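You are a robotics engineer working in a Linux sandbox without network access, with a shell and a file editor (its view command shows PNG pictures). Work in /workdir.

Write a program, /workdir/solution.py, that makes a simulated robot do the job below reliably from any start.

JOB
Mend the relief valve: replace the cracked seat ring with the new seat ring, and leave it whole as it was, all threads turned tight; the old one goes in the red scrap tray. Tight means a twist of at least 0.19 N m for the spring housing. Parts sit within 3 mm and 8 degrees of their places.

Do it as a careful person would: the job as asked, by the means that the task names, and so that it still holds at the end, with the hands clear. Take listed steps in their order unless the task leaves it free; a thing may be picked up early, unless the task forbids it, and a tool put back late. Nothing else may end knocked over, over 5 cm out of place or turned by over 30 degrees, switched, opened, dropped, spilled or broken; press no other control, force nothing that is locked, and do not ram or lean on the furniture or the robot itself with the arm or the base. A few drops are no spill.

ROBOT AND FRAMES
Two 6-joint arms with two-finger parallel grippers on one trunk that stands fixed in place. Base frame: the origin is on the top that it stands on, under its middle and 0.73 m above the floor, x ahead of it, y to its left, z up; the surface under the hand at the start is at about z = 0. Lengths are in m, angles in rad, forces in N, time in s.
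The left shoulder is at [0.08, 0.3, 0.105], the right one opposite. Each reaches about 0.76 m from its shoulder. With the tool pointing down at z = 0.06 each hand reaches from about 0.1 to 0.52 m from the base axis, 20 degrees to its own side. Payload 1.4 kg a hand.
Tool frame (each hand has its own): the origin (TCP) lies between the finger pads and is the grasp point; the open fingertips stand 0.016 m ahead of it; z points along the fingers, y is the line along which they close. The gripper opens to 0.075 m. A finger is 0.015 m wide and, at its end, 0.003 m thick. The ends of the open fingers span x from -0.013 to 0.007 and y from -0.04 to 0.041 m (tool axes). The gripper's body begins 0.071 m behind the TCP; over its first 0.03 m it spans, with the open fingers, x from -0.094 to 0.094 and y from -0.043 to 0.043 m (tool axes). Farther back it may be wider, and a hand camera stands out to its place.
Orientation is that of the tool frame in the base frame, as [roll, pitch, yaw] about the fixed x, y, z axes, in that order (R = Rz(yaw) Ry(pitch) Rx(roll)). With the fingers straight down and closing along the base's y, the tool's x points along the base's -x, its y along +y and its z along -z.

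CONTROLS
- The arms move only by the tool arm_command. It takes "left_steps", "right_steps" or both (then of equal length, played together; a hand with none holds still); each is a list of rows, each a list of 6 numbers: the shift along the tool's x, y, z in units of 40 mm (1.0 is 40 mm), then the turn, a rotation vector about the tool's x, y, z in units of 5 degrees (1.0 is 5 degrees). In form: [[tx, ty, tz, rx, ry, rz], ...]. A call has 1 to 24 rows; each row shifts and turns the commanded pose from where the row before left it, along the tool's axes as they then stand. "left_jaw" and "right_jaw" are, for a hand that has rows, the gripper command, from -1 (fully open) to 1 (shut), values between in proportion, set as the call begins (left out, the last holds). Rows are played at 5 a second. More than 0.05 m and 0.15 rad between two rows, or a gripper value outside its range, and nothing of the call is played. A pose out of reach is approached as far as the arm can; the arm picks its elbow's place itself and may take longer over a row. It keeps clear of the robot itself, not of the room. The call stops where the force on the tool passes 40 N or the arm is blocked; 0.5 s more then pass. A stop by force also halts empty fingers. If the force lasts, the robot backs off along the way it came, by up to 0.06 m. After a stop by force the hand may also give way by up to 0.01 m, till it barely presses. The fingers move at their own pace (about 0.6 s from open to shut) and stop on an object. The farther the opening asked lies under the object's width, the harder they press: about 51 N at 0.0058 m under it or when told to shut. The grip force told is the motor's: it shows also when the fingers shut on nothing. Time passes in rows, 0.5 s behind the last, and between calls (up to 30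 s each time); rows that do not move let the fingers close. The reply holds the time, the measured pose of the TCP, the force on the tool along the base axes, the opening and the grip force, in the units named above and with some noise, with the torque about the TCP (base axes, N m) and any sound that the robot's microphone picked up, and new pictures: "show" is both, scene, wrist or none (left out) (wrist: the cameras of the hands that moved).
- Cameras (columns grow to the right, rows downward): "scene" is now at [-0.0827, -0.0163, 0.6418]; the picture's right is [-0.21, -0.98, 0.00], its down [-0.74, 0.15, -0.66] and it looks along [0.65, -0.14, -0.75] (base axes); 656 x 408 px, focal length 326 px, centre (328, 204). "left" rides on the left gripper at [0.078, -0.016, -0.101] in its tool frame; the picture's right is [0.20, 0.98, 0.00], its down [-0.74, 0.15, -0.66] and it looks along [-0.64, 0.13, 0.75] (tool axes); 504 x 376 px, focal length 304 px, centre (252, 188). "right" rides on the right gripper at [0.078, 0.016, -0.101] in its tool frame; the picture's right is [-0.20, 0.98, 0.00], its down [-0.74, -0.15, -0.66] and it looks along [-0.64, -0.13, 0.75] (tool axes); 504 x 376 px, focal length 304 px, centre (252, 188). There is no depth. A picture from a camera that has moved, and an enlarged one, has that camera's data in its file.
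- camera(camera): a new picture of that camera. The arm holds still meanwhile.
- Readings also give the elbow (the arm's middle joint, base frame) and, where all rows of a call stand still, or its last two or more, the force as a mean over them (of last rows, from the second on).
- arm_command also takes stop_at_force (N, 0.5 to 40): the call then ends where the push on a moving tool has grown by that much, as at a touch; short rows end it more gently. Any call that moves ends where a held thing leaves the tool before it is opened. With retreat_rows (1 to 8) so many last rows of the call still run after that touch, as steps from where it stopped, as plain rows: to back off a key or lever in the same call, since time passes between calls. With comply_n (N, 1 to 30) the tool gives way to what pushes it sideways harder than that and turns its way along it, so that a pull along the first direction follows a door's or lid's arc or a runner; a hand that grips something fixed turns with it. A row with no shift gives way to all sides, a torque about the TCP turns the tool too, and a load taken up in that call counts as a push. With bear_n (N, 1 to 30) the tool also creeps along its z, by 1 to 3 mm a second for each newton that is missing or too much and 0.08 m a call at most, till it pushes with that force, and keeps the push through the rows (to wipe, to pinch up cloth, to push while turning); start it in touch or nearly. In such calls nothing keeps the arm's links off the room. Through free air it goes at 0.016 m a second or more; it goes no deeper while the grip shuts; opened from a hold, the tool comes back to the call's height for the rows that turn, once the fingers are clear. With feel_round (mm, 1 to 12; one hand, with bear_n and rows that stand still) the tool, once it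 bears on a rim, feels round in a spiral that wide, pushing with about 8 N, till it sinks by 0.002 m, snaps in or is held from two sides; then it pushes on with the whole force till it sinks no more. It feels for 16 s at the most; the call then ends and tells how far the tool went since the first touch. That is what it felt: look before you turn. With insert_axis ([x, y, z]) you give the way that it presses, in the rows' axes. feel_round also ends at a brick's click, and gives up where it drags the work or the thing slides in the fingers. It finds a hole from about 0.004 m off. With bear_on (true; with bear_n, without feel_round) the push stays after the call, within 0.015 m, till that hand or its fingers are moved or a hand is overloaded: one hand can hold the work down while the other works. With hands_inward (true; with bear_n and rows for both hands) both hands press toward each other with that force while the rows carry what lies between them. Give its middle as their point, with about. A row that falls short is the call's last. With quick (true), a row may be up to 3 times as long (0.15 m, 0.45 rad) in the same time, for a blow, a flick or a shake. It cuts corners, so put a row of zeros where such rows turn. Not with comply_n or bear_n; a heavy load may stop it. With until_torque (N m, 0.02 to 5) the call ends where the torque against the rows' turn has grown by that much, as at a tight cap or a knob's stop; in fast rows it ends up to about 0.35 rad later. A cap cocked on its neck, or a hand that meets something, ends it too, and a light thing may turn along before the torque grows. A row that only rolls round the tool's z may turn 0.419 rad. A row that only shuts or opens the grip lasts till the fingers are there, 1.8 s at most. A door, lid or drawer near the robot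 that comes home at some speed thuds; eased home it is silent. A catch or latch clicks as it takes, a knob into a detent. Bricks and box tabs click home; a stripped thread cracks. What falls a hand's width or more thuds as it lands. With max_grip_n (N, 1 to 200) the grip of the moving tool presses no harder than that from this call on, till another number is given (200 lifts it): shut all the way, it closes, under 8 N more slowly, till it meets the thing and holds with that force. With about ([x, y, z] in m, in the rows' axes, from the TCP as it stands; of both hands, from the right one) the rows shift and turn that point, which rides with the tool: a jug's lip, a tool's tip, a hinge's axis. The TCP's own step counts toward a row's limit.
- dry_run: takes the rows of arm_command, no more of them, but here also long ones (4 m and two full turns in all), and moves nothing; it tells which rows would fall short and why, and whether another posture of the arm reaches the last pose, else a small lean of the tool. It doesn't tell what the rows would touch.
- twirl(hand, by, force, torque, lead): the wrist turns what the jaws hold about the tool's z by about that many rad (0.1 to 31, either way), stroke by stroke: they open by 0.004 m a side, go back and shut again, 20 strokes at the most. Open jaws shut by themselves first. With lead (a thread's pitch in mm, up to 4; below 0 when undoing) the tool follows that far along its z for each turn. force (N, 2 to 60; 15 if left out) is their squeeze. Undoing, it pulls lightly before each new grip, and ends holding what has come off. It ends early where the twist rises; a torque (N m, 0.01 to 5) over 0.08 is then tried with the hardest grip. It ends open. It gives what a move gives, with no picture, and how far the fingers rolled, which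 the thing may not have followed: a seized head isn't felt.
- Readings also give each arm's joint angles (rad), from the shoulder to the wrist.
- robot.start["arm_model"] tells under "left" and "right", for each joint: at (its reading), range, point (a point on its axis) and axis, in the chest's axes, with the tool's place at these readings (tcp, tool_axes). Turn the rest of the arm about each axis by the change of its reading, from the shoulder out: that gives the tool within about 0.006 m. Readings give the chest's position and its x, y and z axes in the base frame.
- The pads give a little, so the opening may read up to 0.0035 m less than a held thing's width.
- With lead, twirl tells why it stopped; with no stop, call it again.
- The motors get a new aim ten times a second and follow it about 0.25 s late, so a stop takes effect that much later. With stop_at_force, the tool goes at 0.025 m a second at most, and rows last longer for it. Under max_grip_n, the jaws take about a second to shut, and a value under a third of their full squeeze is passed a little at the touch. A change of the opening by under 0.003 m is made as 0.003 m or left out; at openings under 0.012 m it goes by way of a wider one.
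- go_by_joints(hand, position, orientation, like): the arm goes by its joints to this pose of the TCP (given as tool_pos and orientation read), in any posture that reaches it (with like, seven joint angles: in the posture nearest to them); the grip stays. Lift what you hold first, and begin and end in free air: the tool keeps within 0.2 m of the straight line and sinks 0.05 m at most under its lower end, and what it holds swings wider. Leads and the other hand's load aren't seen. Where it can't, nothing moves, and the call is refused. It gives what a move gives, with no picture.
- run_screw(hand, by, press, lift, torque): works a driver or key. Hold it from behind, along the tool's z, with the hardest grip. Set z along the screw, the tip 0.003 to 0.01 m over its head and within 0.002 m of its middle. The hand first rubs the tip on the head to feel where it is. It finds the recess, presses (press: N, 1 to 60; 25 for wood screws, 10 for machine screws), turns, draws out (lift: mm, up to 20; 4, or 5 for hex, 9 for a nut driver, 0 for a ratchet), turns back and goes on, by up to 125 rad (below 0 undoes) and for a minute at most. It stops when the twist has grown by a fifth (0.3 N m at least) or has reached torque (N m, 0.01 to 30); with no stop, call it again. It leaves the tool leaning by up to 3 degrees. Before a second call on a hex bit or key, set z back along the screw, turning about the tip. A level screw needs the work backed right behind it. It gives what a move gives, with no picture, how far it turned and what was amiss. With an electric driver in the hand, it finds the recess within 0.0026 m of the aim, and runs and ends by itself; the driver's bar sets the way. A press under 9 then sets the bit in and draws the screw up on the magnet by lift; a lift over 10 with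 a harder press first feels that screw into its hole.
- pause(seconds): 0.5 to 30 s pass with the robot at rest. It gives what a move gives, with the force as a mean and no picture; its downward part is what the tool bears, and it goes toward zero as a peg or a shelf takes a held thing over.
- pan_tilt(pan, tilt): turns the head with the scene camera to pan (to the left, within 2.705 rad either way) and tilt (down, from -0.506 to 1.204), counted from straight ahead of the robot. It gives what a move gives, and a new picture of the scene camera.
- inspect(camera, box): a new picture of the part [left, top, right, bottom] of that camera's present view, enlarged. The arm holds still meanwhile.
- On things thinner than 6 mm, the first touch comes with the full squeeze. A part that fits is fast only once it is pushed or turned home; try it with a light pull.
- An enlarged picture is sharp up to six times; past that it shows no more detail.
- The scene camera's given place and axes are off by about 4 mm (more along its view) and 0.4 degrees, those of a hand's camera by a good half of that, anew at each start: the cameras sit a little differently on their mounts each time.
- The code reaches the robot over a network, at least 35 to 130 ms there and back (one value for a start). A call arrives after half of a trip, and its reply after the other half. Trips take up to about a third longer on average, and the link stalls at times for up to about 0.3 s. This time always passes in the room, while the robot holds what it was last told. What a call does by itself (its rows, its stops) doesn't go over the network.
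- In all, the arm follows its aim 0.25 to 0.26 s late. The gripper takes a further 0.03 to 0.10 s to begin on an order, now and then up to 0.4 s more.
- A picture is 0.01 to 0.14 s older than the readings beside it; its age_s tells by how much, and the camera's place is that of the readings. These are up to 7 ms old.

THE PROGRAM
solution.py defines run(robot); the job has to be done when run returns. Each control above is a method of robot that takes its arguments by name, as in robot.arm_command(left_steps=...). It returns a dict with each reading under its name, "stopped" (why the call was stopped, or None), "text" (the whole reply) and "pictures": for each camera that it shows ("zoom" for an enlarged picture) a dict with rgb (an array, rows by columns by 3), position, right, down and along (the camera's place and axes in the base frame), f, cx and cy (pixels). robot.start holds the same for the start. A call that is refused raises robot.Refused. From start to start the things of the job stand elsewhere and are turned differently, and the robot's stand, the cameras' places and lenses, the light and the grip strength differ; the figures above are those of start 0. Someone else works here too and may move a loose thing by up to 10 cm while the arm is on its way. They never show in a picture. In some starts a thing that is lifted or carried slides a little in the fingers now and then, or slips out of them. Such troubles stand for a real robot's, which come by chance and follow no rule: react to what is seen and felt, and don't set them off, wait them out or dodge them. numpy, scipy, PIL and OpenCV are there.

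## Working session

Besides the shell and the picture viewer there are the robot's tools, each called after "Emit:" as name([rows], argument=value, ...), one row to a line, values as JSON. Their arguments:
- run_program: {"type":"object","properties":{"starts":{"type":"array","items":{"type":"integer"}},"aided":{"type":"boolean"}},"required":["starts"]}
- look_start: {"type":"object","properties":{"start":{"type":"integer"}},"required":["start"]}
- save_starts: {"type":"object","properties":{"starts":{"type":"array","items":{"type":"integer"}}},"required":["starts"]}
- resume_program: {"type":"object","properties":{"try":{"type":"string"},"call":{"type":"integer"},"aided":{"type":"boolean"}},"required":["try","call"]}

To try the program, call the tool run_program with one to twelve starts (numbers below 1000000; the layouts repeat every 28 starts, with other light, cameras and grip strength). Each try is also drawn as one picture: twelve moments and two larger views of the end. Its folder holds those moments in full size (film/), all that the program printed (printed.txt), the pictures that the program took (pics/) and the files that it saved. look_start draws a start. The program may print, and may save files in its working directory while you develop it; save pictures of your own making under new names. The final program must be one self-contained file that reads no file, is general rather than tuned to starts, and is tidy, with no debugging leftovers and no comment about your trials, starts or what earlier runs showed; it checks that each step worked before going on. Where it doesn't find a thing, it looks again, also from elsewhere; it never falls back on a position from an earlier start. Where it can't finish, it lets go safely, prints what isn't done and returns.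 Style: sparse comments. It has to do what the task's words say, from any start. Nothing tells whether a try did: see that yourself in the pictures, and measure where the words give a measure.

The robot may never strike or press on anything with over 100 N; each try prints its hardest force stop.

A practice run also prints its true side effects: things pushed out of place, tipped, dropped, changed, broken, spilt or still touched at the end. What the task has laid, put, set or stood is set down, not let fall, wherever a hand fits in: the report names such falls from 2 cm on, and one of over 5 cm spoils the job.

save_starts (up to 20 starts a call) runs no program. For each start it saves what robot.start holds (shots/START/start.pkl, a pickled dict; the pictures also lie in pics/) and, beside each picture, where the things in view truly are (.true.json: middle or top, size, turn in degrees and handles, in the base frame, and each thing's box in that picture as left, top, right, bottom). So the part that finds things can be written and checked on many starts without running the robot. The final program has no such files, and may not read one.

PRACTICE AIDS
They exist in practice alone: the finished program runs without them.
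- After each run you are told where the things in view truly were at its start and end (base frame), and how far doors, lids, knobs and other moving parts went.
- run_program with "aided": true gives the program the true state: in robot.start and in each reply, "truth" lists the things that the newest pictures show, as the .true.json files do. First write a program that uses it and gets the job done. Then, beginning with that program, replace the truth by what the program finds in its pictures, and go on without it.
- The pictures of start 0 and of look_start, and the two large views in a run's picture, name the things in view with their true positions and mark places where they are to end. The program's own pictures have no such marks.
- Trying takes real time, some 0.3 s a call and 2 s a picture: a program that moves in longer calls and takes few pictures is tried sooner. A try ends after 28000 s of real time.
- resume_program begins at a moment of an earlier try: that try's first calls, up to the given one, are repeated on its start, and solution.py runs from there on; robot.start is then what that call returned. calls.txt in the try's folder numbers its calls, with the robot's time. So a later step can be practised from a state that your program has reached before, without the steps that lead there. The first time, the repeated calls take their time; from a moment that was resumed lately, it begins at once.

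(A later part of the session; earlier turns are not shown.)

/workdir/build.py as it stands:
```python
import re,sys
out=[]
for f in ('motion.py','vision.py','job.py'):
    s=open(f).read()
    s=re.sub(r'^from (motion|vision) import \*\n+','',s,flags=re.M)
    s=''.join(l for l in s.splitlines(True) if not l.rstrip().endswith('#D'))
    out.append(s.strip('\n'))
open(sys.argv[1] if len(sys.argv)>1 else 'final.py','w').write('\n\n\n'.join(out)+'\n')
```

```bash
cd /workdir && ls && wc -l motion.py vision.py job.py build.py harness.py && cat job.py
```

```text
__pycache__
ba.py
brief.sh
build.py
crop.py
dev.py
ed.py
ends.py
final.py
fitset.py
harness.py
hset.pkl
job.py
kin.py
mkset.py
mont.py
mot.py
motion.py
old
ov.py
pics
plot.py
qstat.py
runs
rz.py
shots
side.py
slips.py
solution.py
solution_harness.py
start0
sumup.sh
t_b.py
t_h.py
t_l.py
t_lab.py
t_lab2.py
t_ly.py
t_ly2.py
t_plan.py
t_plan2.py
t_rc.py
t_reach.py
t_right.py
tight.py
tmp
vd.py
vision.py
vt.py
  230 motion.py
  408 vision.py
  848 job.py
    8 build.py
  120 harness.py
 1614 total
from vision import *

# z: its foot on the valve; colour: shows `patch` above its foot; at: the tool's point that goes `hold` above its foot
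Part = namedtuple("Part", "name shape z height colour patch at hold lean opening width play force weight")
CASE = Part("spring housing", HOUSING, THREAD_START, 0.093, "brass", 0.06,
            (-0.002, 0, 0), 0.08, 0.45, 0.075, 0.044, 0.0025, 35, 3.0)
POPPET = Part("poppet and spring", STACK, SEAT_TOP, 0.063, "black", 0.052,
              (-0.002, 0, 0.0056), 0.0042, 0.6, 0.05, 0.027, 0.0012, 18, 1.0)
OLD = Part("cracked seat ring", OLD_RING, SEAT, 0.012, "brown", 0.009,
           (0, 0, 0.012), 0.0078, 0.3, 0.042, 0.0241, 0.0018, 18, 0.0)
NEW = OLD._replace(name="new seat ring", shape=NEW_RING, colour="pale")
PITCH = 0.0015 / (2 * np.pi)
SNUG, TIGHT = 0.2, 0.4


class Slipped(Trouble):
    pass


def grasp(part, foot, heading, lean):
    return tool(foot + part.hold * UP, heading, lean, part.at)


def backed(T, by):
    return T @ frame([0, 0, -by])


def fallen(part):
    if part is CASE:
        return part._replace(shape=TOPPLED, hold=0.074, force=50)
    return part._replace(shape=part.shape.either_way(part.height), hold=part.height / 2)


def tipped(part, middle, yaw, rise=0.0, gap=0.0):
    """Pose of a part with its middle over a place, and its axis rising from the table by an angle."""
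    R = rot(yaw * UP) @ rot([0, np.pi / 2 - rise, 0])
    return frame([*(middle[:2] - part.height / 2 * R[:2, 2]), gap + part.width / 2 * np.cos(rise)], R)


def coloured(view, part, pose):
    """Whether the part's colour shows where it should; for the poppet, that of the button on top of its spring."""
    pixels = np.clip(view.project(around(pose, 0.01, part.patch - 0.002, part.patch + 0.002)), 0, view.size - 1).astype(int)
    return getattr(Bench(view), part.colour)[pixels[:, 1], pixels[:, 0]].mean() > 0.3


def best_fit(view, shape, poses, spread):
    return max((fit(view, shape, pose, spread)[:2] for pose in poses), key=lambda found: found[1])


def hand_spheres(hand, T, opening):
    half = opening / 2
    fingers = [[x, side * (half + y), z, r] for side in (-1, 1) for x, y, z, r in (
        (0, 0.0015, 0.011, 0.004), (-0.003, 0.004, 0, 0.008), (-0.009, 0.008, -0.022, 0.016), (-0.012, 0.013, -0.05, 0.026))]
    spheres = np.array(fingers + [[0, 0, -0.105, 0.043], [-0.06, 0, -0.105, 0.036], [0, 0, -0.17, 0.045],
                                  [*hand.camera[:3, 3], 0.025]])
    return apply(T, spheres[:, :3]), spheres[:, 3]


class Repair:
    def __init__(self, robot):
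        self.robot = robot
        self.hands = [Hand(robot, "left"), Hand(robot, "right")]
        self.fitted, self.parked, self.ring, self.handled = [OLD, POPPET, CASE], None, None, set()
        self.foot, self.thread, self.label = SHOULDER, 5.05 * 2 * np.pi, 0.0

    # Seeing

    def scene(self, points=None):
        return take(self.robot, "scene", self.lens, points)

    def turn_head(self, pan, tilt):
        self.lens = View(self.robot.pan_tilt(pan=pan, tilt=tilt)["pictures"]["scene"])

    def at_valve(self, z):
        return self.valve[:3, 3] + z * UP

    @property
    def valve_top(self):
        return max([SEAT + 0.005] + [part.z + part.height for part in self.fitted])

    def find_valve(self):
        for self.gaze in ((0.1, 0.95), (0.5, 0.9), (-0.4, 0.9), (0.1, 0.6)):
            self.turn_head(*self.gaze)
            for spot in Bench(self.lens).housings(SHOULDER):
                spot = raised(spot, -SHOULDER)
                view = self.scene(around(spot, 0.095, 0, 0.13))
                guesses = [spot @ frame([0, 0, 0], rot(yaw * UP)) for yaw in np.arange(4) * np.pi / 4]
                pose, support = best_fit(view, CLOSED, guesses, loose([0.006, 0.006, 0], 0, 0.25))
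                if support > 0.7:
                    self.valve = pose
                    self.plate = (np.abs((Bench.PLACES - pose[:2, 3]) @ pose[:2, :2]) < [0.045, 0.06]).all(-1)
                    self.main, self.helper = sorted(self.hands, key=lambda hand: norm(hand.base - pose[:2, 3]))
                    return
        raise Trouble("the valve is not in sight")

    def cameras(self):
        """The head's camera, then the main hand's from several places, then the head's turned aside."""
        yield self.scene
        hand = self.main
        for swing in (0, -0.6, 0.6, -1.2):
            bearing = hand.bearing(self.at_valve(0)) - swing * np.sign(hand.base[1])
            goal = tool([*(hand.base + 0.23 * np.array([np.cos(bearing), np.sin(bearing)])), 0.17], bearing, 0.15)
            if self.room(hand, goal) > 0.01:
                self.travel(hand, goal, jaw=0.075)
                yield hand.look
        self.stand_by(hand)
        for pan in (-0.6, 0.6):
            self.turn_head(self.gaze[0] + pan, 1.1)
            yield self.scene

    def spots(self, bench, part):
        """Where a view suggests that the part stands, and where it may lie on its side."""
        if part is CASE:
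            return bench.housings(0), bench.labels()
        if part is POPPET:
            return bench.springs(), ()
        colour, valve = getattr(bench, part.colour), shape_blocker(BOSS.topped(OLD_RING, SEAT), self.valve)
        on_plate, on_table = ([spot for spot in spots if not valve(apply(spot, [0.009 * UP]), bench.view.eye)] for spots in (
            bench.rings(colour, ~colour, PLATE, self.plate), bench.rings(colour, bench.mat)))
        return (on_plate + on_table, on_table) if part.name in self.handled else (on_table, ())

    def find(self, part, cameras):
        """Where the part stands or lies, or None."""
        for camera in cameras:
            standing, lying = self.spots(Bench(camera()), part)
            for spot in standing:
                view = camera(around(spot, 0.035, 0, part.height))
                pose, support, _ = fit(view, part.shape, spot, loose([0.004, 0.004, 0.001]))
                if support > 0.62 and coloured(view, part, pose):
                    return frame([*pose[:2, 3], spot[2, 3]])
            for spot in lying:
                guesses = [tipped(part, spot[:3, 3], yaw) for yaw in np.arange(12) * np.pi / 6]
                view = camera(around(spot, 0.025 + part.height / 2, 0, part.width))
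                pose, support = best_fit(view, fallen(part).shape, guesses, loose(part.width * np.array([0.18, 0.18, 0.11]), 0.1, 0.2))
                if support > 0.68 and coloured(view, part, pose):
                    return pose

    def survey(self, part=None, pose=None):
        """Maps how far each place is from things on the table, leaving out one that is to be picked up."""
        self.turn_head(*self.gaze)
        bench = Bench(self.lens)
        free = bench.flat(bench.mat, 0) > 0.5
        if part:
            cells, behind = np.pad(Bench.PLACES.reshape(-1, 2), ((0, 0), (0, 1))), shape_blocker(part.shape, pose)
            covered = behind(cells, bench.view.eye) | behind(cells, pose[:3, 3] + UP)
            free |= distance_transform_edt(~covered.reshape(free.shape)) * Bench.CELL < 0.008
        free[self.plate] = (bench.flat(bench.brass, PLATE)[self.plate] < 0.5) & (part is not None and pose[2, 3] == PLATE)
        free = cv2.morphologyEx(free.astype(np.uint8), cv2.MORPH_CLOSE, np.ones((3, 3)))
        sheets = cv2.morphologyEx((bench.flat(bench.pale, 0) > 0.5).astype(np.uint8), cv2.MORPH_OPEN, np.ones((14, 14)))
        ahead = Bench.PLACES[..., 0] > self.valve[0, 3] + 0.05
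        layers = [(free | (bench.flat(bench.mat, z) > 0.5), z + 0.014) for z in (0.012, 0.026)]
        self.gaps = [(distance_transform_edt(layer) * Bench.CELL, top)
                     for layer, top in ((free, 0.012), *layers, (~ahead | (sheets == 0), 0.2))]

    def blockers(self):
        standing = [shape_blocker(part.shape, frame(self.at_valve(part.z))) for part in self.fitted]
        return standing + [shape_blocker(hand.part.shape, hand.carried) for hand in self.hands if hand.part]

    def sight_boss(self, hand):
        hand.sight(hand.look(around(self.valve, 0.05, 0.01, 0.085)), BOSS, self.valve, self.blockers())

    def see_held(self, hand, shift=0.002, tilt=0.04):
        """Finds how the part lies between the fingers, also if it has slid or swung."""
        pose, part, axes = hand.carried, hand.part, np.kron(np.eye(2), hand.pose[:3, :3])
        view = hand.look(around(pose, 0.03, -0.02, part.height + 0.005))
        seen, support, _ = fit(view, part.shape, pose, axes * [shift, 0.0005, shift, 0.008, tilt, 0.008], hand.fingers())
        if support < 0.7:
            slid, better, _ = fit(view, part.shape, raised(pose, -0.008), axes * [0.005, 0.001, 0.007, 0.01, 0.15, 0.01], hand.fingers())
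            if better > support + 0.12:
                seen, support = slid, better
        if support > 0.5:
            hand.held = inv(hand.pose) @ seen
        print("held", hand.held[:3, 3] * 1000, "axis", hand.held[:3, 2], "op %.1f" % (hand.opening * 1000))  #D
        return support

    def see_seated(self, hand, part):
        """How far the part is off its place on the valve; None if it is not there, or not whole."""
        place = frame(self.at_valve(part.z))
        view = hand.look(around(self.valve, 0.05, 0.01, part.z + part.height))
        hand.sight(view, BOSS, self.valve, [*self.blockers(), shape_blocker(part.shape, place)])
        seen, support, _ = fit(view, part.shape, place, loose(0.002, 0.05), hand.fingers())
        print("seated", twist(place, seen) * 1000, coloured(view, part, seen))  #D
        if support > 0.45 and coloured(view, part, seen):
            return twist(place, seen)

    # Planning and moving

    def room(self, hand, T, opening=0.075, skip=()):
        """Least distance between the hand at a pose and anything else."""
        centres, radii = hand_spheres(hand, T, opening)
        cells = np.clip((centres[:, :2] - Bench.CORNER) / Bench.CELL, 0, np.array(Bench.PLACES.shape[:2]) - 1).astype(int)
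        columns = [(gap[cells[:, 0], cells[:, 1]], top) for gap, top in self.gaps]
        posts = [(other.base, 0.075, 0.3) for other in self.hands] + [(np.zeros(2), 0.05, 0.6)]
        if "valve" not in skip:
            posts.append((self.valve[:2, 3], 0.024, self.valve_top))
        if self.parked is not None and CASE.name not in skip:
            posts.append((self.parked[:2, 3], 0.024, CASE.height))
        columns += [(np.maximum(norm(centres[:, :2] - at, axis=1) - radius, 0), top) for at, radius, top in posts]
        other = self.hands[hand is self.hands[0]]
        beside, sizes = hand_spheres(other, other.pose, other.opening)
        return min(*((np.hypot(gap, np.maximum(centres[:, 2] - top, 0)) - radii).min() for gap, top in columns),
                   (norm(centres[:, None] - beside, axis=-1) - sizes - radii[:, None]).min() - 0.02,
                   (centres[8:, 2] - radii[8:]).min())

    def merit(self, hand, poses, **room):
        """How far a run of poses keeps from joint limits and obstacles: 1 will do, 3 is ample."""
        merit, q = 3, None
        for T in poses:
            q, margin = hand.solve(T, q)
            merit = min(merit, margin / 0.05, self.room(hand, T, **room) / 0.008)
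            if merit < -1.6:
                break
        return merit

    def choose(self, hand, point, lean, poses, leans=(0,), turn=0.0, **room):
        """The best heading and lean for a set of poses at a point, and their merit."""
        best = (-np.inf,)
        for change in leans:
            for swing in np.linspace(-1.6, 1.6, 17):
                heading = hand.bearing(point) + swing
                cost = 0.25 * abs(swing - turn) + abs(change)
                if 3 - cost < best[0]:
                    continue
                merit = self.merit(hand, poses(heading, lean + change), **room)
                best = max(best, (merit - cost, merit, heading, lean + change))
        print("choose", point, "swing %.2f lean %.2f merit %.1f" % (best[2] - hand.bearing(point), best[3], best[1]))  #D
        return best[2], best[3], best[1]

    def free_places(self, hand, near):
        """Places to set a part down, out of the way of the valve, the arms and the new ring, with their scores."""
        places = Bench.PLACES[::5, ::5].reshape(-1, 2)
        gap = np.minimum(self.gaps[0][0][::5, ::5].ravel(), 0.07)
        centre = self.valve[:2, 3]
        keep_off = [(centre + 0.13 * (other.base - centre) / norm(other.base - centre), 0.085) for other in self.hands]
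        for at, distance in keep_off + [(centre, 0.14)] + ([] if self.ring is None else [(self.ring[:2, 3], 0.12)]):
            gap = np.minimum(gap, norm(places - at, axis=1) - distance + 0.07)
        reach = norm(places - hand.base, axis=1)
        score = gap - 0.1 * norm(places - near[:2], axis=1) - np.abs(reach - np.clip(reach, 0.27, 0.42))
        for _ in range(6):
            i = score.argmax()
            yield np.r_[places[i], 0], score[i]
            score = np.where(norm(places - places[i], axis=1) < 0.04, -np.inf, score)

    def check(self, hand):
        """Looks into a stop or a change of the grip; tells whether the last move ran to its end."""
        stopped = hand.reply["stopped"]
        if stopped and not (hand.part and "left the tool" in stopped):
            raise Trouble(f"the {hand.name} arm was stopped: {stopped}")
        if hand.part and (stopped or not hand.holds()):
            hand.jaws(0, hand.part.force)
            self.confirm(hand)
        return not stopped

    def confirm(self, hand):
        """Sees that the part is still held. The poppet has to be held by its disc, or it falls from the spring."""
        part, before = hand.part, hand.held
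        if hand.opening > part.width - 0.006:
            support = self.see_held(hand)
            if part is not POPPET or support > 0.65 and hand.holds() and norm(twist(before, hand.held)[:3]) < 0.005:
                return
        hand.held = before
        raise Slipped(f"the {part.name} slipped out of the fingers")

    def go(self, hand, *goals, **options):
        for goal in goals:
            for _ in range(3):
                hand.move(goal, **options)
                if self.check(hand):
                    break

    def clear_height(self, hand):
        return max(self.valve_top, 0.11) + 0.03 + (max(hand.part.hold - 0.005, 0) if hand.part else 0)

    def travel(self, hand, goal, **options):
        height = self.clear_height(hand)
        high = [hand.reachable(raised(T, height - T[2, 3])) for T in (hand.pose, goal) if T[2, 3] < height - 0.01]
< truncated lines 333-579 >
... hand.forward(q)[0], step=0.006)
            for _ in range(4):
                observe(hand)
                at = hand.held[:3, 3]
                slope = hand.point_slopes(at)[:, 1]
                target = foot + gap * slope / slope[2]
                print("miss", (hand.carried[:3, 3] - target) * 1000)  #D
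                if norm((hand.carried[:3, 3] - target)[:2]) < within:
                    break
                hand.inch(at, target, 0.6 * within)
                self.check(hand)
            for radius in (0, 0.0025 + 0.0005 * attempt):
                depth = hand.carried[2, 3] - foot[2] + 0.005
                hand.stir(at, radius, min(depth, 0.009)) if radius else hand.sink(at, depth)
                self.check(hand)
                observe(hand)
                print("down", radius, (hand.carried[:3, 3] - foot) * 1000)  #D
                if hand.carried[2, 3] - foot[2] < 0.002:
                    return
        raise Trouble(f"the {hand.part.name} does not go into its place")

    # The spring housing

    def on_housing(self, foot, heading):
        return grasp(CASE, self.at_valve(foot), heading, self.lean)

    def plan_strokes(self):
        """Finds the lean and the range of headings over which the main hand can turn the housing."""
        hand = self.main

        def poses(heading, lean):
            return [grasp(CASE, self.at_valve(z), heading, lean) for z in (SHOULDER, 0.15)]
        self.middle, self.lean, _ = self.choose(hand, self.at_valve(0), CASE.lean, poses, (0, 0.1, 0.2), skip=["valve"])
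        self.sweep = []
        for way in (-1, 1):
            heading, q = self.middle, None
            for _ in range(32):
                T = self.on_housing(THREAD_START, heading + way * 0.05)
                q, margin = hand.solve(T, q)
                if margin < 0.09 or self.room(hand, T, skip=["valve"]) < 0.01:
                    break
                heading += way * 0.05
            self.sweep.append(heading)

    def swing(self, hand, heading, rise=0.0, turn=0.13, **options):
        """Swings the hand round the valve's axis; tells whether it got there."""
        shares = np.linspace(0, 1, int(abs(heading - self.heading) / turn) + 2)[1:]
        goals = [self.on_housing(self.foot + rise * s, self.heading + (heading - self.heading) * s) for s in shares]
        done = hand.move(*goals, turn=1.0, **options)
        if not done and not any(cause in hand.reply["stopped"] for cause in ("torque", "left the tool")):
            raise Trouble(f"the {hand.name} arm was stopped: {hand.reply['stopped']}")
        axis = hand.pose[:3, 1]
        self.heading = self.middle + (np.arctan2(-axis[0], axis[1]) - self.middle + np.pi) % (2 * np.pi) - np.pi
        return done

    def take_hold(self, hand, heading):
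        hand.jaws(CASE.opening)
        self.swing(hand, heading)
        hand.settle(self.on_housing(self.foot, heading), 0.002)

    def stroke(self, hand, start, end, force, **options):
        """One turn of the housing along its thread; tells whether it ran to its end."""
        self.take_hold(hand, start)
        hand.jaws(0, force)
        if abs(hand.opening - CASE.width) > 0.004:
            raise Trouble("the fingers miss the spring housing")
        before = self.foot
        done = self.swing(hand, end, np.clip(before + PITCH * (end - start), SHOULDER, THREAD_START) - before, **options)
        self.foot = np.clip(before + PITCH * (self.heading - start), SHOULDER, THREAD_START)
        print("stroke %.2f -> %.2f (%.2f)" % (start, self.heading, end), "Mz", hand.reply[hand.name + "_moment"][2], "op %.1f" % (hand.opening * 1000))  #D
        return done

    def reach_housing(self, hand):
        self.heading = self.middle
        goal = self.on_housing(self.foot, self.middle)
        self.travel(hand, backed(goal, 0.05), jaw=CASE.opening)
        hand.sight(hand.look(around(self.valve, 0.08, 0, 0.14)), BODY.topped(HOUSING, self.foot), self.valve)
        self.go(hand, goal)

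    def unscrew(self, hand):
        low, high = self.sweep
        self.reach_housing(hand)
        while self.thread > 0.1:
            self.stroke(hand, low, min(high, low + self.thread), CASE.force)
            self.thread -= min(high - low, self.thread)
        self.take_hold(hand, self.middle)
        self.grip(hand, CASE, frame(self.at_valve(self.foot)))
        if self.lift(hand):
            return True
        self.thread = high - low if self.foot <= THREAD_START else 0.0
        return False

    def laid(self, hand, place):
        """The tool pose that brings the held part's foot and axis to those of a place, with the least roll."""
        axes = hand.carried[:3, :3]
        return frame(place[:3, 3], rot(np.cross(axes[:, 2], place[:3, 2])) @ axes) @ inv(hand.held)

    def upright(self, hand, foot):
        return self.laid(hand, frame(foot))

    def set_down(self, hand):
        """Stands the held part on a free place of the table, and tells where."""
        part = hand.part

        def poses(heading, lean):
            return [grasp(part, spot + z * UP, heading, lean) for z in (0, 0.13)]
        options = []
        for spot, score in self.free_places(hand, self.at_valve(0)):
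            heading, _, merit = self.choose(hand, spot, hand.lean, poses)
            options.append((score + 0.015 * merit, spot, heading))
        _, spot, heading = max(options, key=lambda option: option[0])
        self.travel(hand, grasp(part, spot + 0.03 * UP, heading, hand.lean))
        self.see_held(hand)
        self.go(hand, self.upright(hand, spot + 0.008 * UP), step=0.008)
        self.touch_down(hand, self.upright(hand, spot))
        place = frame(hand.carried[:3, 3] * [1, 1, 0])
        self.release(hand)
        return place

    def park_housing(self, hand):
        for foot in (0.085, 0.115, 0.15):
            self.go(hand, self.upright(hand, self.at_valve(foot)), step=0.008)
        self.see_held(hand)
        if hand.carried[2, 3] < 0.146:
            self.go(hand, hand.reachable(self.upright(hand, self.at_valve(0.152))), step=0.008)
        place = self.set_down(hand)
        self.parked, support, _ = fit(hand.look(around(place, 0.04, 0, 0.1)), HOUSING, place, loose(0.003), hand.fingers())
        if support < 0.55:
            raise Slipped("the spring housing does not stand where it was set down")
        self.stand_by(hand)

    def watch_housing(self, hand):
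        """Finds the held housing with the helper's camera, measured from the valve in the same picture."""
        watcher, pose = self.helper, hand.carried
        view = watcher.look(np.vstack([around(self.valve, 0.06, 0, 0.06), around(pose, 0.03, 0, 0.07)]))
        watcher.sight(view, BOSS, self.valve, self.blockers())
        for spread in (loose([0.002, 0.002, 0.004], 0.015), loose(0.006, 0.06)):
            seen, support, _ = fit(view, HOUSING, pose, spread, hand.fingers() + watcher.fingers())
            print("housing at", (seen[:3, 3] - self.at_valve(0)) * 1000, seen[:2, 2] * 1000)  #D
            if support > 0.65:
                hand.held = inv(hand.pose) @ seen
                return

    def hold_over_valve(self, hand, heading):
        above = self.on_housing(0.16, heading)
        self.go(hand, hand.reachable(raised(above, max(0.16 - apply(above, hand.held[:3, 3])[2], 0))))
        self.see_held(hand)

    def label_error(self, hand):
        """How far the held housing has to turn to face as it did at first."""
        seen = label(hand.look(around(hand.carried, 0.03, 0.02, 0.06)), hand.carried)
        return np.radians(max(range(-90, 90), key=lambda degrees: (np.roll(seen, degrees, 1) * self.label).sum()))

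    def put_housing_on(self, hand):
        watcher = self.helper

        def poses(heading, lean):
            return [tool(self.at_valve(0.08), heading, lean, (-0.1, 0, 0.11))]
        self.go(hand, hand.reachable(raised(hand.pose, self.clear_height(hand) - hand.pose[2, 3])))
        self.see_held(hand)
        self.hold_over_valve(hand, self.middle)
        print("label %.0f" % np.degrees(self.label_error(hand)))  #D
        self.hold_over_valve(hand, self.middle + np.clip(self.label_error(hand), -0.7, 0.7))
        print("label now %.0f" % np.degrees(self.label_error(hand)))  #D
        heading, lean, _ = self.choose(watcher, self.at_valve(0), 0.4, poses, (0, 0.15, -0.15))
        self.travel(watcher, poses(heading, lean)[0], jaw=0.075)
        self.watch_housing(hand)
        for foot, gap, within in ((0.124, 0.016, 0.0018), (0.076, 0.017, 0.0012), (THREAD_START + 0.001, 0.013, 0.0009)):
            self.let_down(hand, self.at_valve(foot), gap, within, self.watch_housing)
        self.release(hand, back=0)
        self.fitted.append(CASE)
        self.foot = THREAD_START
        self.stand_by(watcher)

    def tighten(self, hand):
        """Turns the housing slowly and hard; tells whether it stands still under the full twist."""
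        start = self.middle + 0.3
        for _ in range(3):
            if self.stroke(hand, start, start - 0.6, 45, turn=0.02, until_torque=TIGHT):
                break
            if start - self.heading < 0.12:
                return True
        return False

    def screw_on(self):
        hand, (low, high) = self.main, self.sweep
        self.reach_housing(hand)
        for _ in range(int(6 * 2 * np.pi / (high - low)) + 2):
            if not self.stroke(hand, high, low, 15, until_torque=SNUG) and self.tighten(hand):
                break
        else:
            raise Trouble("the spring housing does not come tight")
        hand.jaws(CASE.opening)
        self.go(hand, backed(hand.pose, 0.06))
        self.stand_by(hand)
        view = self.scene(around(self.valve, 0.095, 0, 0.15))
        body = fit(view, BODY, self.valve, loose(0.001))[0]
        seen, support, _ = fit(view, HOUSING, raised(body, SHOULDER + 0.002), loose([0, 0, 0.003]))
        print("final foot %.1f" % ((seen[2, 3] - body[2, 3]) * 1000))  #D
        if support > 0.6 and seen[2, 3] - body[2, 3] > SHOULDER + 0.003:
            raise Trouble("the spring housing has stuck before it was home")

    # The inner parts

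    def hold_poppet(self, hand):
        self.go(hand, raised(hand.pose, 0.03), step=0.008)
        self.confirm(hand)
        self.stand_by(hand, hand.lean)

    def ring_in_tray(self):
        bench = Bench(self.scene())
        tray = bench.tray()
        for spot in bench.rings(~bench.red, bench.red, 0.004):
            if tray is not None and (np.abs(apply(inv(tray), spot[:3, 3]))[:2] < [0.06, 0.045]).all():
                return True
        return False

    def find_tray(self):
        for pan in (0, -0.6, 0.6):
            self.turn_head(self.gaze[0] + pan, self.gaze[1])
            tray = Bench(self.lens).tray()
            if tray is not None:
                self.turn_head(*self.gaze)
                return tray[:3, 3]
        raise Trouble("the red scrap tray is not in sight")

    def scrap(self, hand):
        def poses(heading, lean):
            return [grasp(OLD, self.tray + z * UP, heading, lean) for z in (0.047, 0.072)]
        for _ in range(3):
            heading, lean, _ = self.choose(hand, self.tray, OLD.lean, poses, (0, 0.15, 0.3), opening=OLD.opening)
            self.travel(hand, poses(heading, lean)[1])
            seen = Bench(hand.look()).tray()
            if seen is not None and norm(seen[:3, 3] - self.tray) < 0.02:
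                break
            self.stand_by(hand)
            self.tray = self.find_tray()
        else:
            self.travel(hand, poses(heading, lean)[1])
        goal = grasp(OLD, self.tray + 0.004 * UP, heading, lean)
        self.go(hand, raised(goal, 0.012))
        self.touch_down(hand, goal)
        self.release(hand, back=0)
        self.stand_by(hand)
        if not self.ring_in_tray() and self.find(OLD, [self.scene]) is not None:
            self.tray = self.find_tray()
            raise Slipped("the cracked seat ring lies beside the tray")
        print("in tray", self.ring_in_tray())  #D

    def watch_seat(self, hand):
        self.sight_boss(hand)
        self.see_held(hand, 0.001, 0.02)

    def seat(self, hand):
        """Sets the held part on the valve's axis, and sees that it stays there."""
        part, foot = hand.part, self.at_valve(hand.part.z)

        def poses(heading, lean):
            return [grasp(part, foot + z * UP, heading, lean) for z in (0.03, 0.005)]
        heading, lean, _ = self.choose(hand, foot, hand.lean, poses, opening=0.05, skip=["valve"])
        self.travel(hand, poses(heading, lean)[0])
        self.see_held(hand)
        self.sight_boss(hand)
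        self.let_down(hand, foot, 0.0085, 0.0008, self.watch_seat)
        self.release(hand)
        miss = self.see_seated(hand, part)
        if miss is None or norm(miss[:3]) > 0.003 or norm(miss[3:]) > 0.14:
            raise Slipped(f"the {part.name} does not sit right")
        self.fitted.append(part)
        self.stand_by(hand)

    # The job

    def remove_housing(self):
        self.transfer(self.main, CASE, self.park_housing)

    def remove_poppet(self):
        self.transfer(self.helper, POPPET, self.hold_poppet)

    def scrap_old_ring(self):
        self.tray = self.find_tray()
        self.transfer(self.main, OLD, self.scrap, self.ring_in_tray)

    def fit_new_ring(self):
        self.transfer(self.main, NEW, self.seat)

    def fit_poppet(self):
        self.transfer(self.helper, POPPET, self.seat)

    def fit_housing(self):
        self.transfer(self.main, CASE, self.put_housing_on, lambda: CASE in self.fitted and self.foot == THREAD_START)

    def give_up(self):
        """Sets down what the hands hold, and takes them clear."""
        for hand in (self.main, self.helper):
            with suppress(Trouble, self.robot.Refused):
                if hand.part:
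                    self.set_down(hand)
            with suppress(Trouble, self.robot.Refused):
                hand.part, hand.load = None, 0.0
                hand.rest()
                hand.jaws(0.075)
                self.stand_by(hand)


STEPS = ((Repair.prepare, "find the valve"),
         (Repair.remove_housing, "take the spring housing off"),
         (Repair.remove_poppet, "lift the poppet and spring out"),
         (Repair.scrap_old_ring, "put the cracked seat ring in the scrap tray"),
         (Repair.fit_new_ring, "fit the new seat ring"),
         (Repair.fit_poppet, "put the poppet and spring back"),
         (Repair.fit_housing, "put the spring housing back"),
         (Repair.screw_on, "turn the spring housing tight"))


def run(robot):
    repair = Repair(robot)
    for done, (step, _) in enumerate(STEPS):
        try:
            step(repair)
        except (Trouble, robot.Refused) as trouble:
            if done:
                repair.give_up()
            print(f"Stopped: {trouble}. Not done: {'; '.join(text for _, text in STEPS[done:])}.")
            return
    print("The relief valve is mended.")
```

```bash
cd /workdir && sed -n 270,530p job.py
```

```text
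    def clear_height(self, hand):
        return max(self.valve_top, 0.11) + 0.03 + (max(hand.part.hold - 0.005, 0) if hand.part else 0)

    def travel(self, hand, goal, **options):
        height = self.clear_height(hand)
        high = [hand.reachable(raised(T, height - T[2, 3])) for T in (hand.pose, goal) if T[2, 3] < height - 0.01]
        self.go(hand, *high, goal, **options)

    def stand_by(self, hand, lean=0.45):
        outward = np.sign(hand.base[1])
        bearing = outward * max(outward * hand.bearing(self.at_valve(0)) + 0.95, 0)
        place = [*(hand.base + 0.3 * np.array([np.cos(bearing), np.sin(bearing)])), self.clear_height(hand)]
        self.travel(hand, tool(place, bearing, lean))

    def prepare(self):
        self.find_valve()
        for hand in self.hands:
            if not hand.find_fingers():
                self.stand_by(hand, 0.2)
                hand.find_fingers()
            self.stand_by(hand)
        self.survey()
        self.ring = self.find(NEW, [self.scene])
        self.calibrate(self.helper, (0.0, 0.4))
        self.stand_by(self.helper)
        self.calibrate(self.main, (-0.7, 0.7, 0.0))
        self.plan_strokes()

    def calibrate(self, hand, turns):
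        def poses(heading, lean):
            return [tool(self.at_valve(0.02), heading, lean, (-0.05, 0, 0.19))]
        seen = 0
        for turn in (*turns, -0.4, 1.0):
            heading, lean, _ = self.choose(hand, self.at_valve(0), 0.35, poses, (0, -0.2, 0.2, 0.35), turn)
            self.travel(hand, poses(heading, lean)[0])
            view = hand.look(around(self.valve, 0.085, 0, 0.11))
            if hand.sight(view, CLOSED, self.valve):
                seen, self.label = seen + 1, self.label + label(view, raised(self.valve, SHOULDER))
            if seen == len(turns):
                return
        if not seen:
            raise Trouble(f"the {hand.name} camera does not find the valve")

    # Taking and letting go

    def grip(self, hand, part, pose):
        hand.rest()
        hand.jaws(0, part.force)
        hand.part, hand.held = part, inv(hand.pose) @ pose
        hand.held[1, 3] = 0
        self.handled.add(part.name)

    def lift(self, hand):
        """Lifts the gripped part a little; if it does not come along as it was taken, it is let go where it lay."""
        self.see_held(hand, 0.001, 0.03)
        aside, _, ahead = apply(hand.held, hand.part.hold * UP) - hand.part.at
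        if hand.holds() and max(abs(aside), ahead) < 0.005:
            start, taken, lay = hand.pose, hand.held, hand.carried
            hand.load = hand.part.weight
            if not hand.move(hand.reachable(raised(start, 0.014)), step=0.003) or not hand.holds():
                hand.jaws(0, hand.part.force)
            self.see_held(hand)
            risen, slid = hand.carried[2, 3] - lay[2, 3], twist(taken, hand.held)
            print("lift", "risen %.1f" % (risen * 1000), "slid", slid * 1000, "op %.1f" % (hand.opening * 1000))  #D
            if hand.holds() and risen > 0.004 and norm(slid[:3]) < 0.003 + 0.1 * hand.part.hold and norm(slid[3:]) < 0.15:
                return True
            if hand.opening > 0.015:
                hand.move(raised(hand.pose, -risen if hand.holds() else start[2, 3] - hand.pose[2, 3]), step=0.003)
        self.release(hand)
        return False

    def release(self, hand, back=0.045):
        opening, hand.part, hand.load = hand.part.opening, None, 0.0
        hand.rest()
        hand.jaws(opening)
        if back:
            self.go(hand, backed(hand.pose, back), step=0.012)

    def touch_down(self, hand, goal, farther=0.0):
        """Lowers the hand from just over the goal till what it holds is borne."""
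        for depth in np.arange(0.007, 0.014 + farther, 0.006):
            self.go(hand, raised(goal, -depth), step=0.004)
            if hand.pose[2, 3] > goal[2, 3] - depth + 0.0035:
                break

    def close_in(self, hand, part, pose, goal):
        """Takes a part off the table, steering by the hand's camera; tells whether it came up."""
        self.travel(hand, backed(goal, 0.07), jaw=part.opening)
        for stage, doubt in enumerate((0.004, 0.002, 0.0015)):
            view = hand.look(around(pose, 0.025 + 3 * doubt, 0, part.height))
            spread = loose(doubt, 8 * doubt, 15 * doubt) if pose[2, 2] < 0.5 else loose([doubt, doubt, 0.0015])
            seen, support, _ = fit(view, part.shape, pose, spread, [*hand.fingers(), shape_blocker(BOSS, self.valve), *self.blockers()])
            if support < (0.38 if stage else 0.5):
                self.go(hand, backed(hand.pose, 0.02 * stage))
                return False
            pose, goal = seen, seen @ inv(pose) @ goal
            if stage < 2:
                self.go(hand, backed(goal, 0.028 * (1 - stage)), step=0.01)
        hand.inch(part.at, apply(goal, part.at), 0.0006 + 0.01 * part.hold)
        self.grip(hand, part, pose)
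        return self.lift(hand)

    def pick_up(self, hand, part):
        pose = self.find(part, self.cameras())
        if pose is None:
            raise Trouble(f"the {part.name} cannot be found")
        self.stand_by(hand)
        self.survey(part, pose)
        if pose[2, 2] < 0.5:
            self.stand_up(part, pose)
            return False
        if part is CASE:
            self.parked = pose

        def poses(heading, lean):
            T = grasp(part, pose[:3, 3], heading, lean)
            return [T, backed(T, 0.028), backed(T, 0.07), raised(T, 0.05 + part.hold)]
        lean, leans = (self.lean, (0,)) if part is CASE else (part.lean, (0, 0.15, -0.15, 0.3, 0.42))
        heading, lean, _ = self.choose(hand, pose[:3, 3], lean, poses, leans, opening=part.opening, skip=[part.name])
        return self.close_in(hand, part, pose, poses(heading, lean)[0])

    def tipping_ways(self, part, pose, rise, least):
        """Hands, grips and ways that take a fallen part to a free place and raise its axis by an angle."""
        middle, yaw = apply(pose, part.height / 2 * UP), np.arctan2(pose[1, 2], pose[0, 2])
        flat, options = tipped(part, middle, yaw), []
        hands = [hand for hand in self.hands if not hand.part]
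        for slant, hand, side in product((0.68, 0.5) if rise else (0.5, 0.25, 0, -0.35, 0.68), hands, (1, -1)):
            goal = pose @ inv(flat) @ tool(apply(flat, part.hold * UP), yaw + np.pi * (side > 0), side * slant, part.at)
            if self.merit(hand, [goal, backed(goal, 0.035), backed(goal, 0.07)], opening=part.opening) > least:
                for (spot, score), turn in product(self.free_places(hand, middle if rise else self.at_valve(0)), np.arange(-8, 9) / 3):
                    askew = abs(np.arccos(np.cos(yaw + turn - hand.bearing(spot))) - 2.3) + 4 * abs(norm(spot[:2] - hand.base) - 0.33)
                    options.append((0.1 * abs(turn) - 40 * score + (0 if rise else askew), hand, goal, spot, turn))
        for _, hand, goal, spot, turn in sorted(options, key=lambda option: option[0]):
            way = [tipped(part, middle + s * (spot - middle), yaw + s * turn, s * rise, 0.04) for s in np.linspace(0, 1, 9)]
            way.append(tipped(part, spot, yaw + turn, rise))
            ends = np.vstack([apply(place, [[0, 0, 0], [0, 0, part.height]]) for place in way[2:]])
            if (norm(ends[:, :2] - self.valve[:2, 3], axis=1).min() > 0.05
                    and self.merit(hand, way[::-1] @ inv(pose) @ goal, opening=part.opening) > least):
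                yield hand, goal, way

    def plan_righting(self, part, pose):
        """A way to stand a fallen part up, or else to lay it so that there is one. A ring tips the last bit itself."""
        full = np.pi / 2 if part.height > part.width else 1.0
        for least, rise in product((1.2, 0.3, -0.6, -1.6), (full, 0)):
            for hand, goal, way in islice(self.tipping_ways(part, pose, rise, least), 0, 24, 4):
                if rise or any(self.tipping_ways(part, way[-1], full, 1.2)):
                    print("righting", least, hand.name, "lean", goal[:3, 2], "to", way[-1][:3, 2:].T)  #D
                    return hand, goal, way
        raise Trouble(f"the {part.name} lies where no hand can take it")

    def stand_up(self, part, pose):
        self.parked = None if part is CASE else self.parked
        hand, goal, way = self.plan_righting(fallen(part), pose)
        with suppress(Slipped):
            if self.close_in(hand, fallen(part), pose, goal):
                for T in way[:-1] @ inv(hand.held):
                    self.go(hand, T, step=0.012)
                    self.see_held(hand)
                for gap in (0.02, 0.008):
                    self.go(hand, self.laid(hand, raised(way[-1], gap)), step=0.008)
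                    self.see_held(hand)
                self.touch_down(hand, self.laid(hand, way[-1]))
        if hand.part:
            self.release(hand)
        self.stand_by(hand)

    def take_from_valve(self, hand, part):
        foot = self.at_valve(part.z)

        def poses(heading, lean):
            T = grasp(part, foot, heading, lean)
            return [T, raised(T, 0.035), backed(T, 0.05)]
        self.survey()
        heading, lean, _ = self.choose(hand, foot, part.lean, poses, (0, 0.15, -0.15), opening=0.05, skip=["valve"])
        goal, _, before = poses(heading, lean)
        self.travel(hand, before, jaw=0.05)
        if part is POPPET and self.see_seated(hand, part) is None:
            self.fitted.remove(part)
            return False
        for stop in (raised(goal, 0.004), goal):
            self.sight_boss(hand)
            self.go(hand, stop)
        hand.inch(part.at, foot + part.hold * UP, 0.0006)
        for _ in range(3):
            self.grip(hand, part, frame(foot))
            if hand.opening < part.width + part.play:
                break
            self.release(hand, back=0)
            hand.sink(part.at, -0.0018)
        else:
            return False
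        if hand.opening < 0.018:
            self.fitted.remove(part)
        self.sight_boss(hand)
        hand.held = inv(hand.pose) @ frame(foot)
        return self.lift(hand)

    def fetch(self, hand, part):
        for _ in range(8):
            if part not in self.fitted:
                self.stand_by(hand)
                if self.pick_up(hand, part):
                    self.parked = None if part is CASE else self.parked
                    return
            elif self.unscrew(hand) if part is CASE else self.take_from_valve(hand, part):
                self.fitted.remove(part)
                return
        raise Trouble(f"the {part.name} cannot be got hold of")

    def may_be_on_valve(self, part):
        if part is not CASE:
            return part is POPPET or self.find(part, [self.scene]) is None
        guesses = [frame(self.at_valve(z)) for z in (THREAD_START, 0.068, 0.082)]
        seen, support = best_fit(self.scene(around(self.valve, 0.05, 0.03, 0.19)), HOUSING, guesses, loose([0.002, 0.002, 0.004], 0.04))
        self.foot = seen[2, 3] if seen[2, 3] > THREAD_START + 0.003 else THREAD_START
        return support > 0.6

    def put_back(self, hand):
        """Lowers what is left of the poppet's stack in the fingers, onto the rest if that is on the valve."""
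        hand.part, miss = POPPET._replace(width=hand.opening), self.at_valve(self.valve_top) - hand.carried[:3, 3]
        with suppress(Slipped):
            if norm(miss[:2]) < 0.02:
                self.touch_down(hand, nudged(hand.pose, miss * [1, 1, 0]), max(-miss[2], 0))
            else:
                self.set_down(hand)

    def transfer(self, hand, part, put, arrived=lambda: False):
        """Puts a part where it belongs; if it is lost on the way, it is sought and taken again."""
        for _ in range(6):
            if hand.part is not part:
                self.fetch(hand, part)
            try:
                return put(hand)
            except Slipped as slip:
                print(slip)
            if hand.part is POPPET and hand.opening > 0.015:
                self.put_back(hand)
            if hand.part:
                self.release(hand, back=0)
            for arm in (hand, self.helper) if part is CASE else (hand,):
                self.stand_by(arm)
            if self.may_be_on_valve(part):
                self.fitted.append(part)
            if arrived():
                return
        raise Trouble(f"the {part.name} keeps slipping")

    def let_down(self, hand, foot, gap, within, observe):
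        """Centres the held part over a point of the valve's axis, and lowers it till its foot is there."""
        for attempt in range(4):
            q = hand.solve(self.upright(hand, foot), hand.q)[0]
            q[1] += (gap + 0.003 * bool(attempt)) / hand.point_slopes(hand.held[:3, 3])[2, 1]
            self.go(hand, hand.forward(q)[0], step=0.006)
            for _ in range(4):
                observe(hand)
                at = hand.held[:3, 3]
                slope = hand.point_slopes(at)[:, 1]
                target = foot + gap * slope / slope[2]
                print("miss", (hand.carried[:3, 3] - target) * 1000)  #D
                if norm((hand.carried[:3, 3] - target)[:2]) < within:
```

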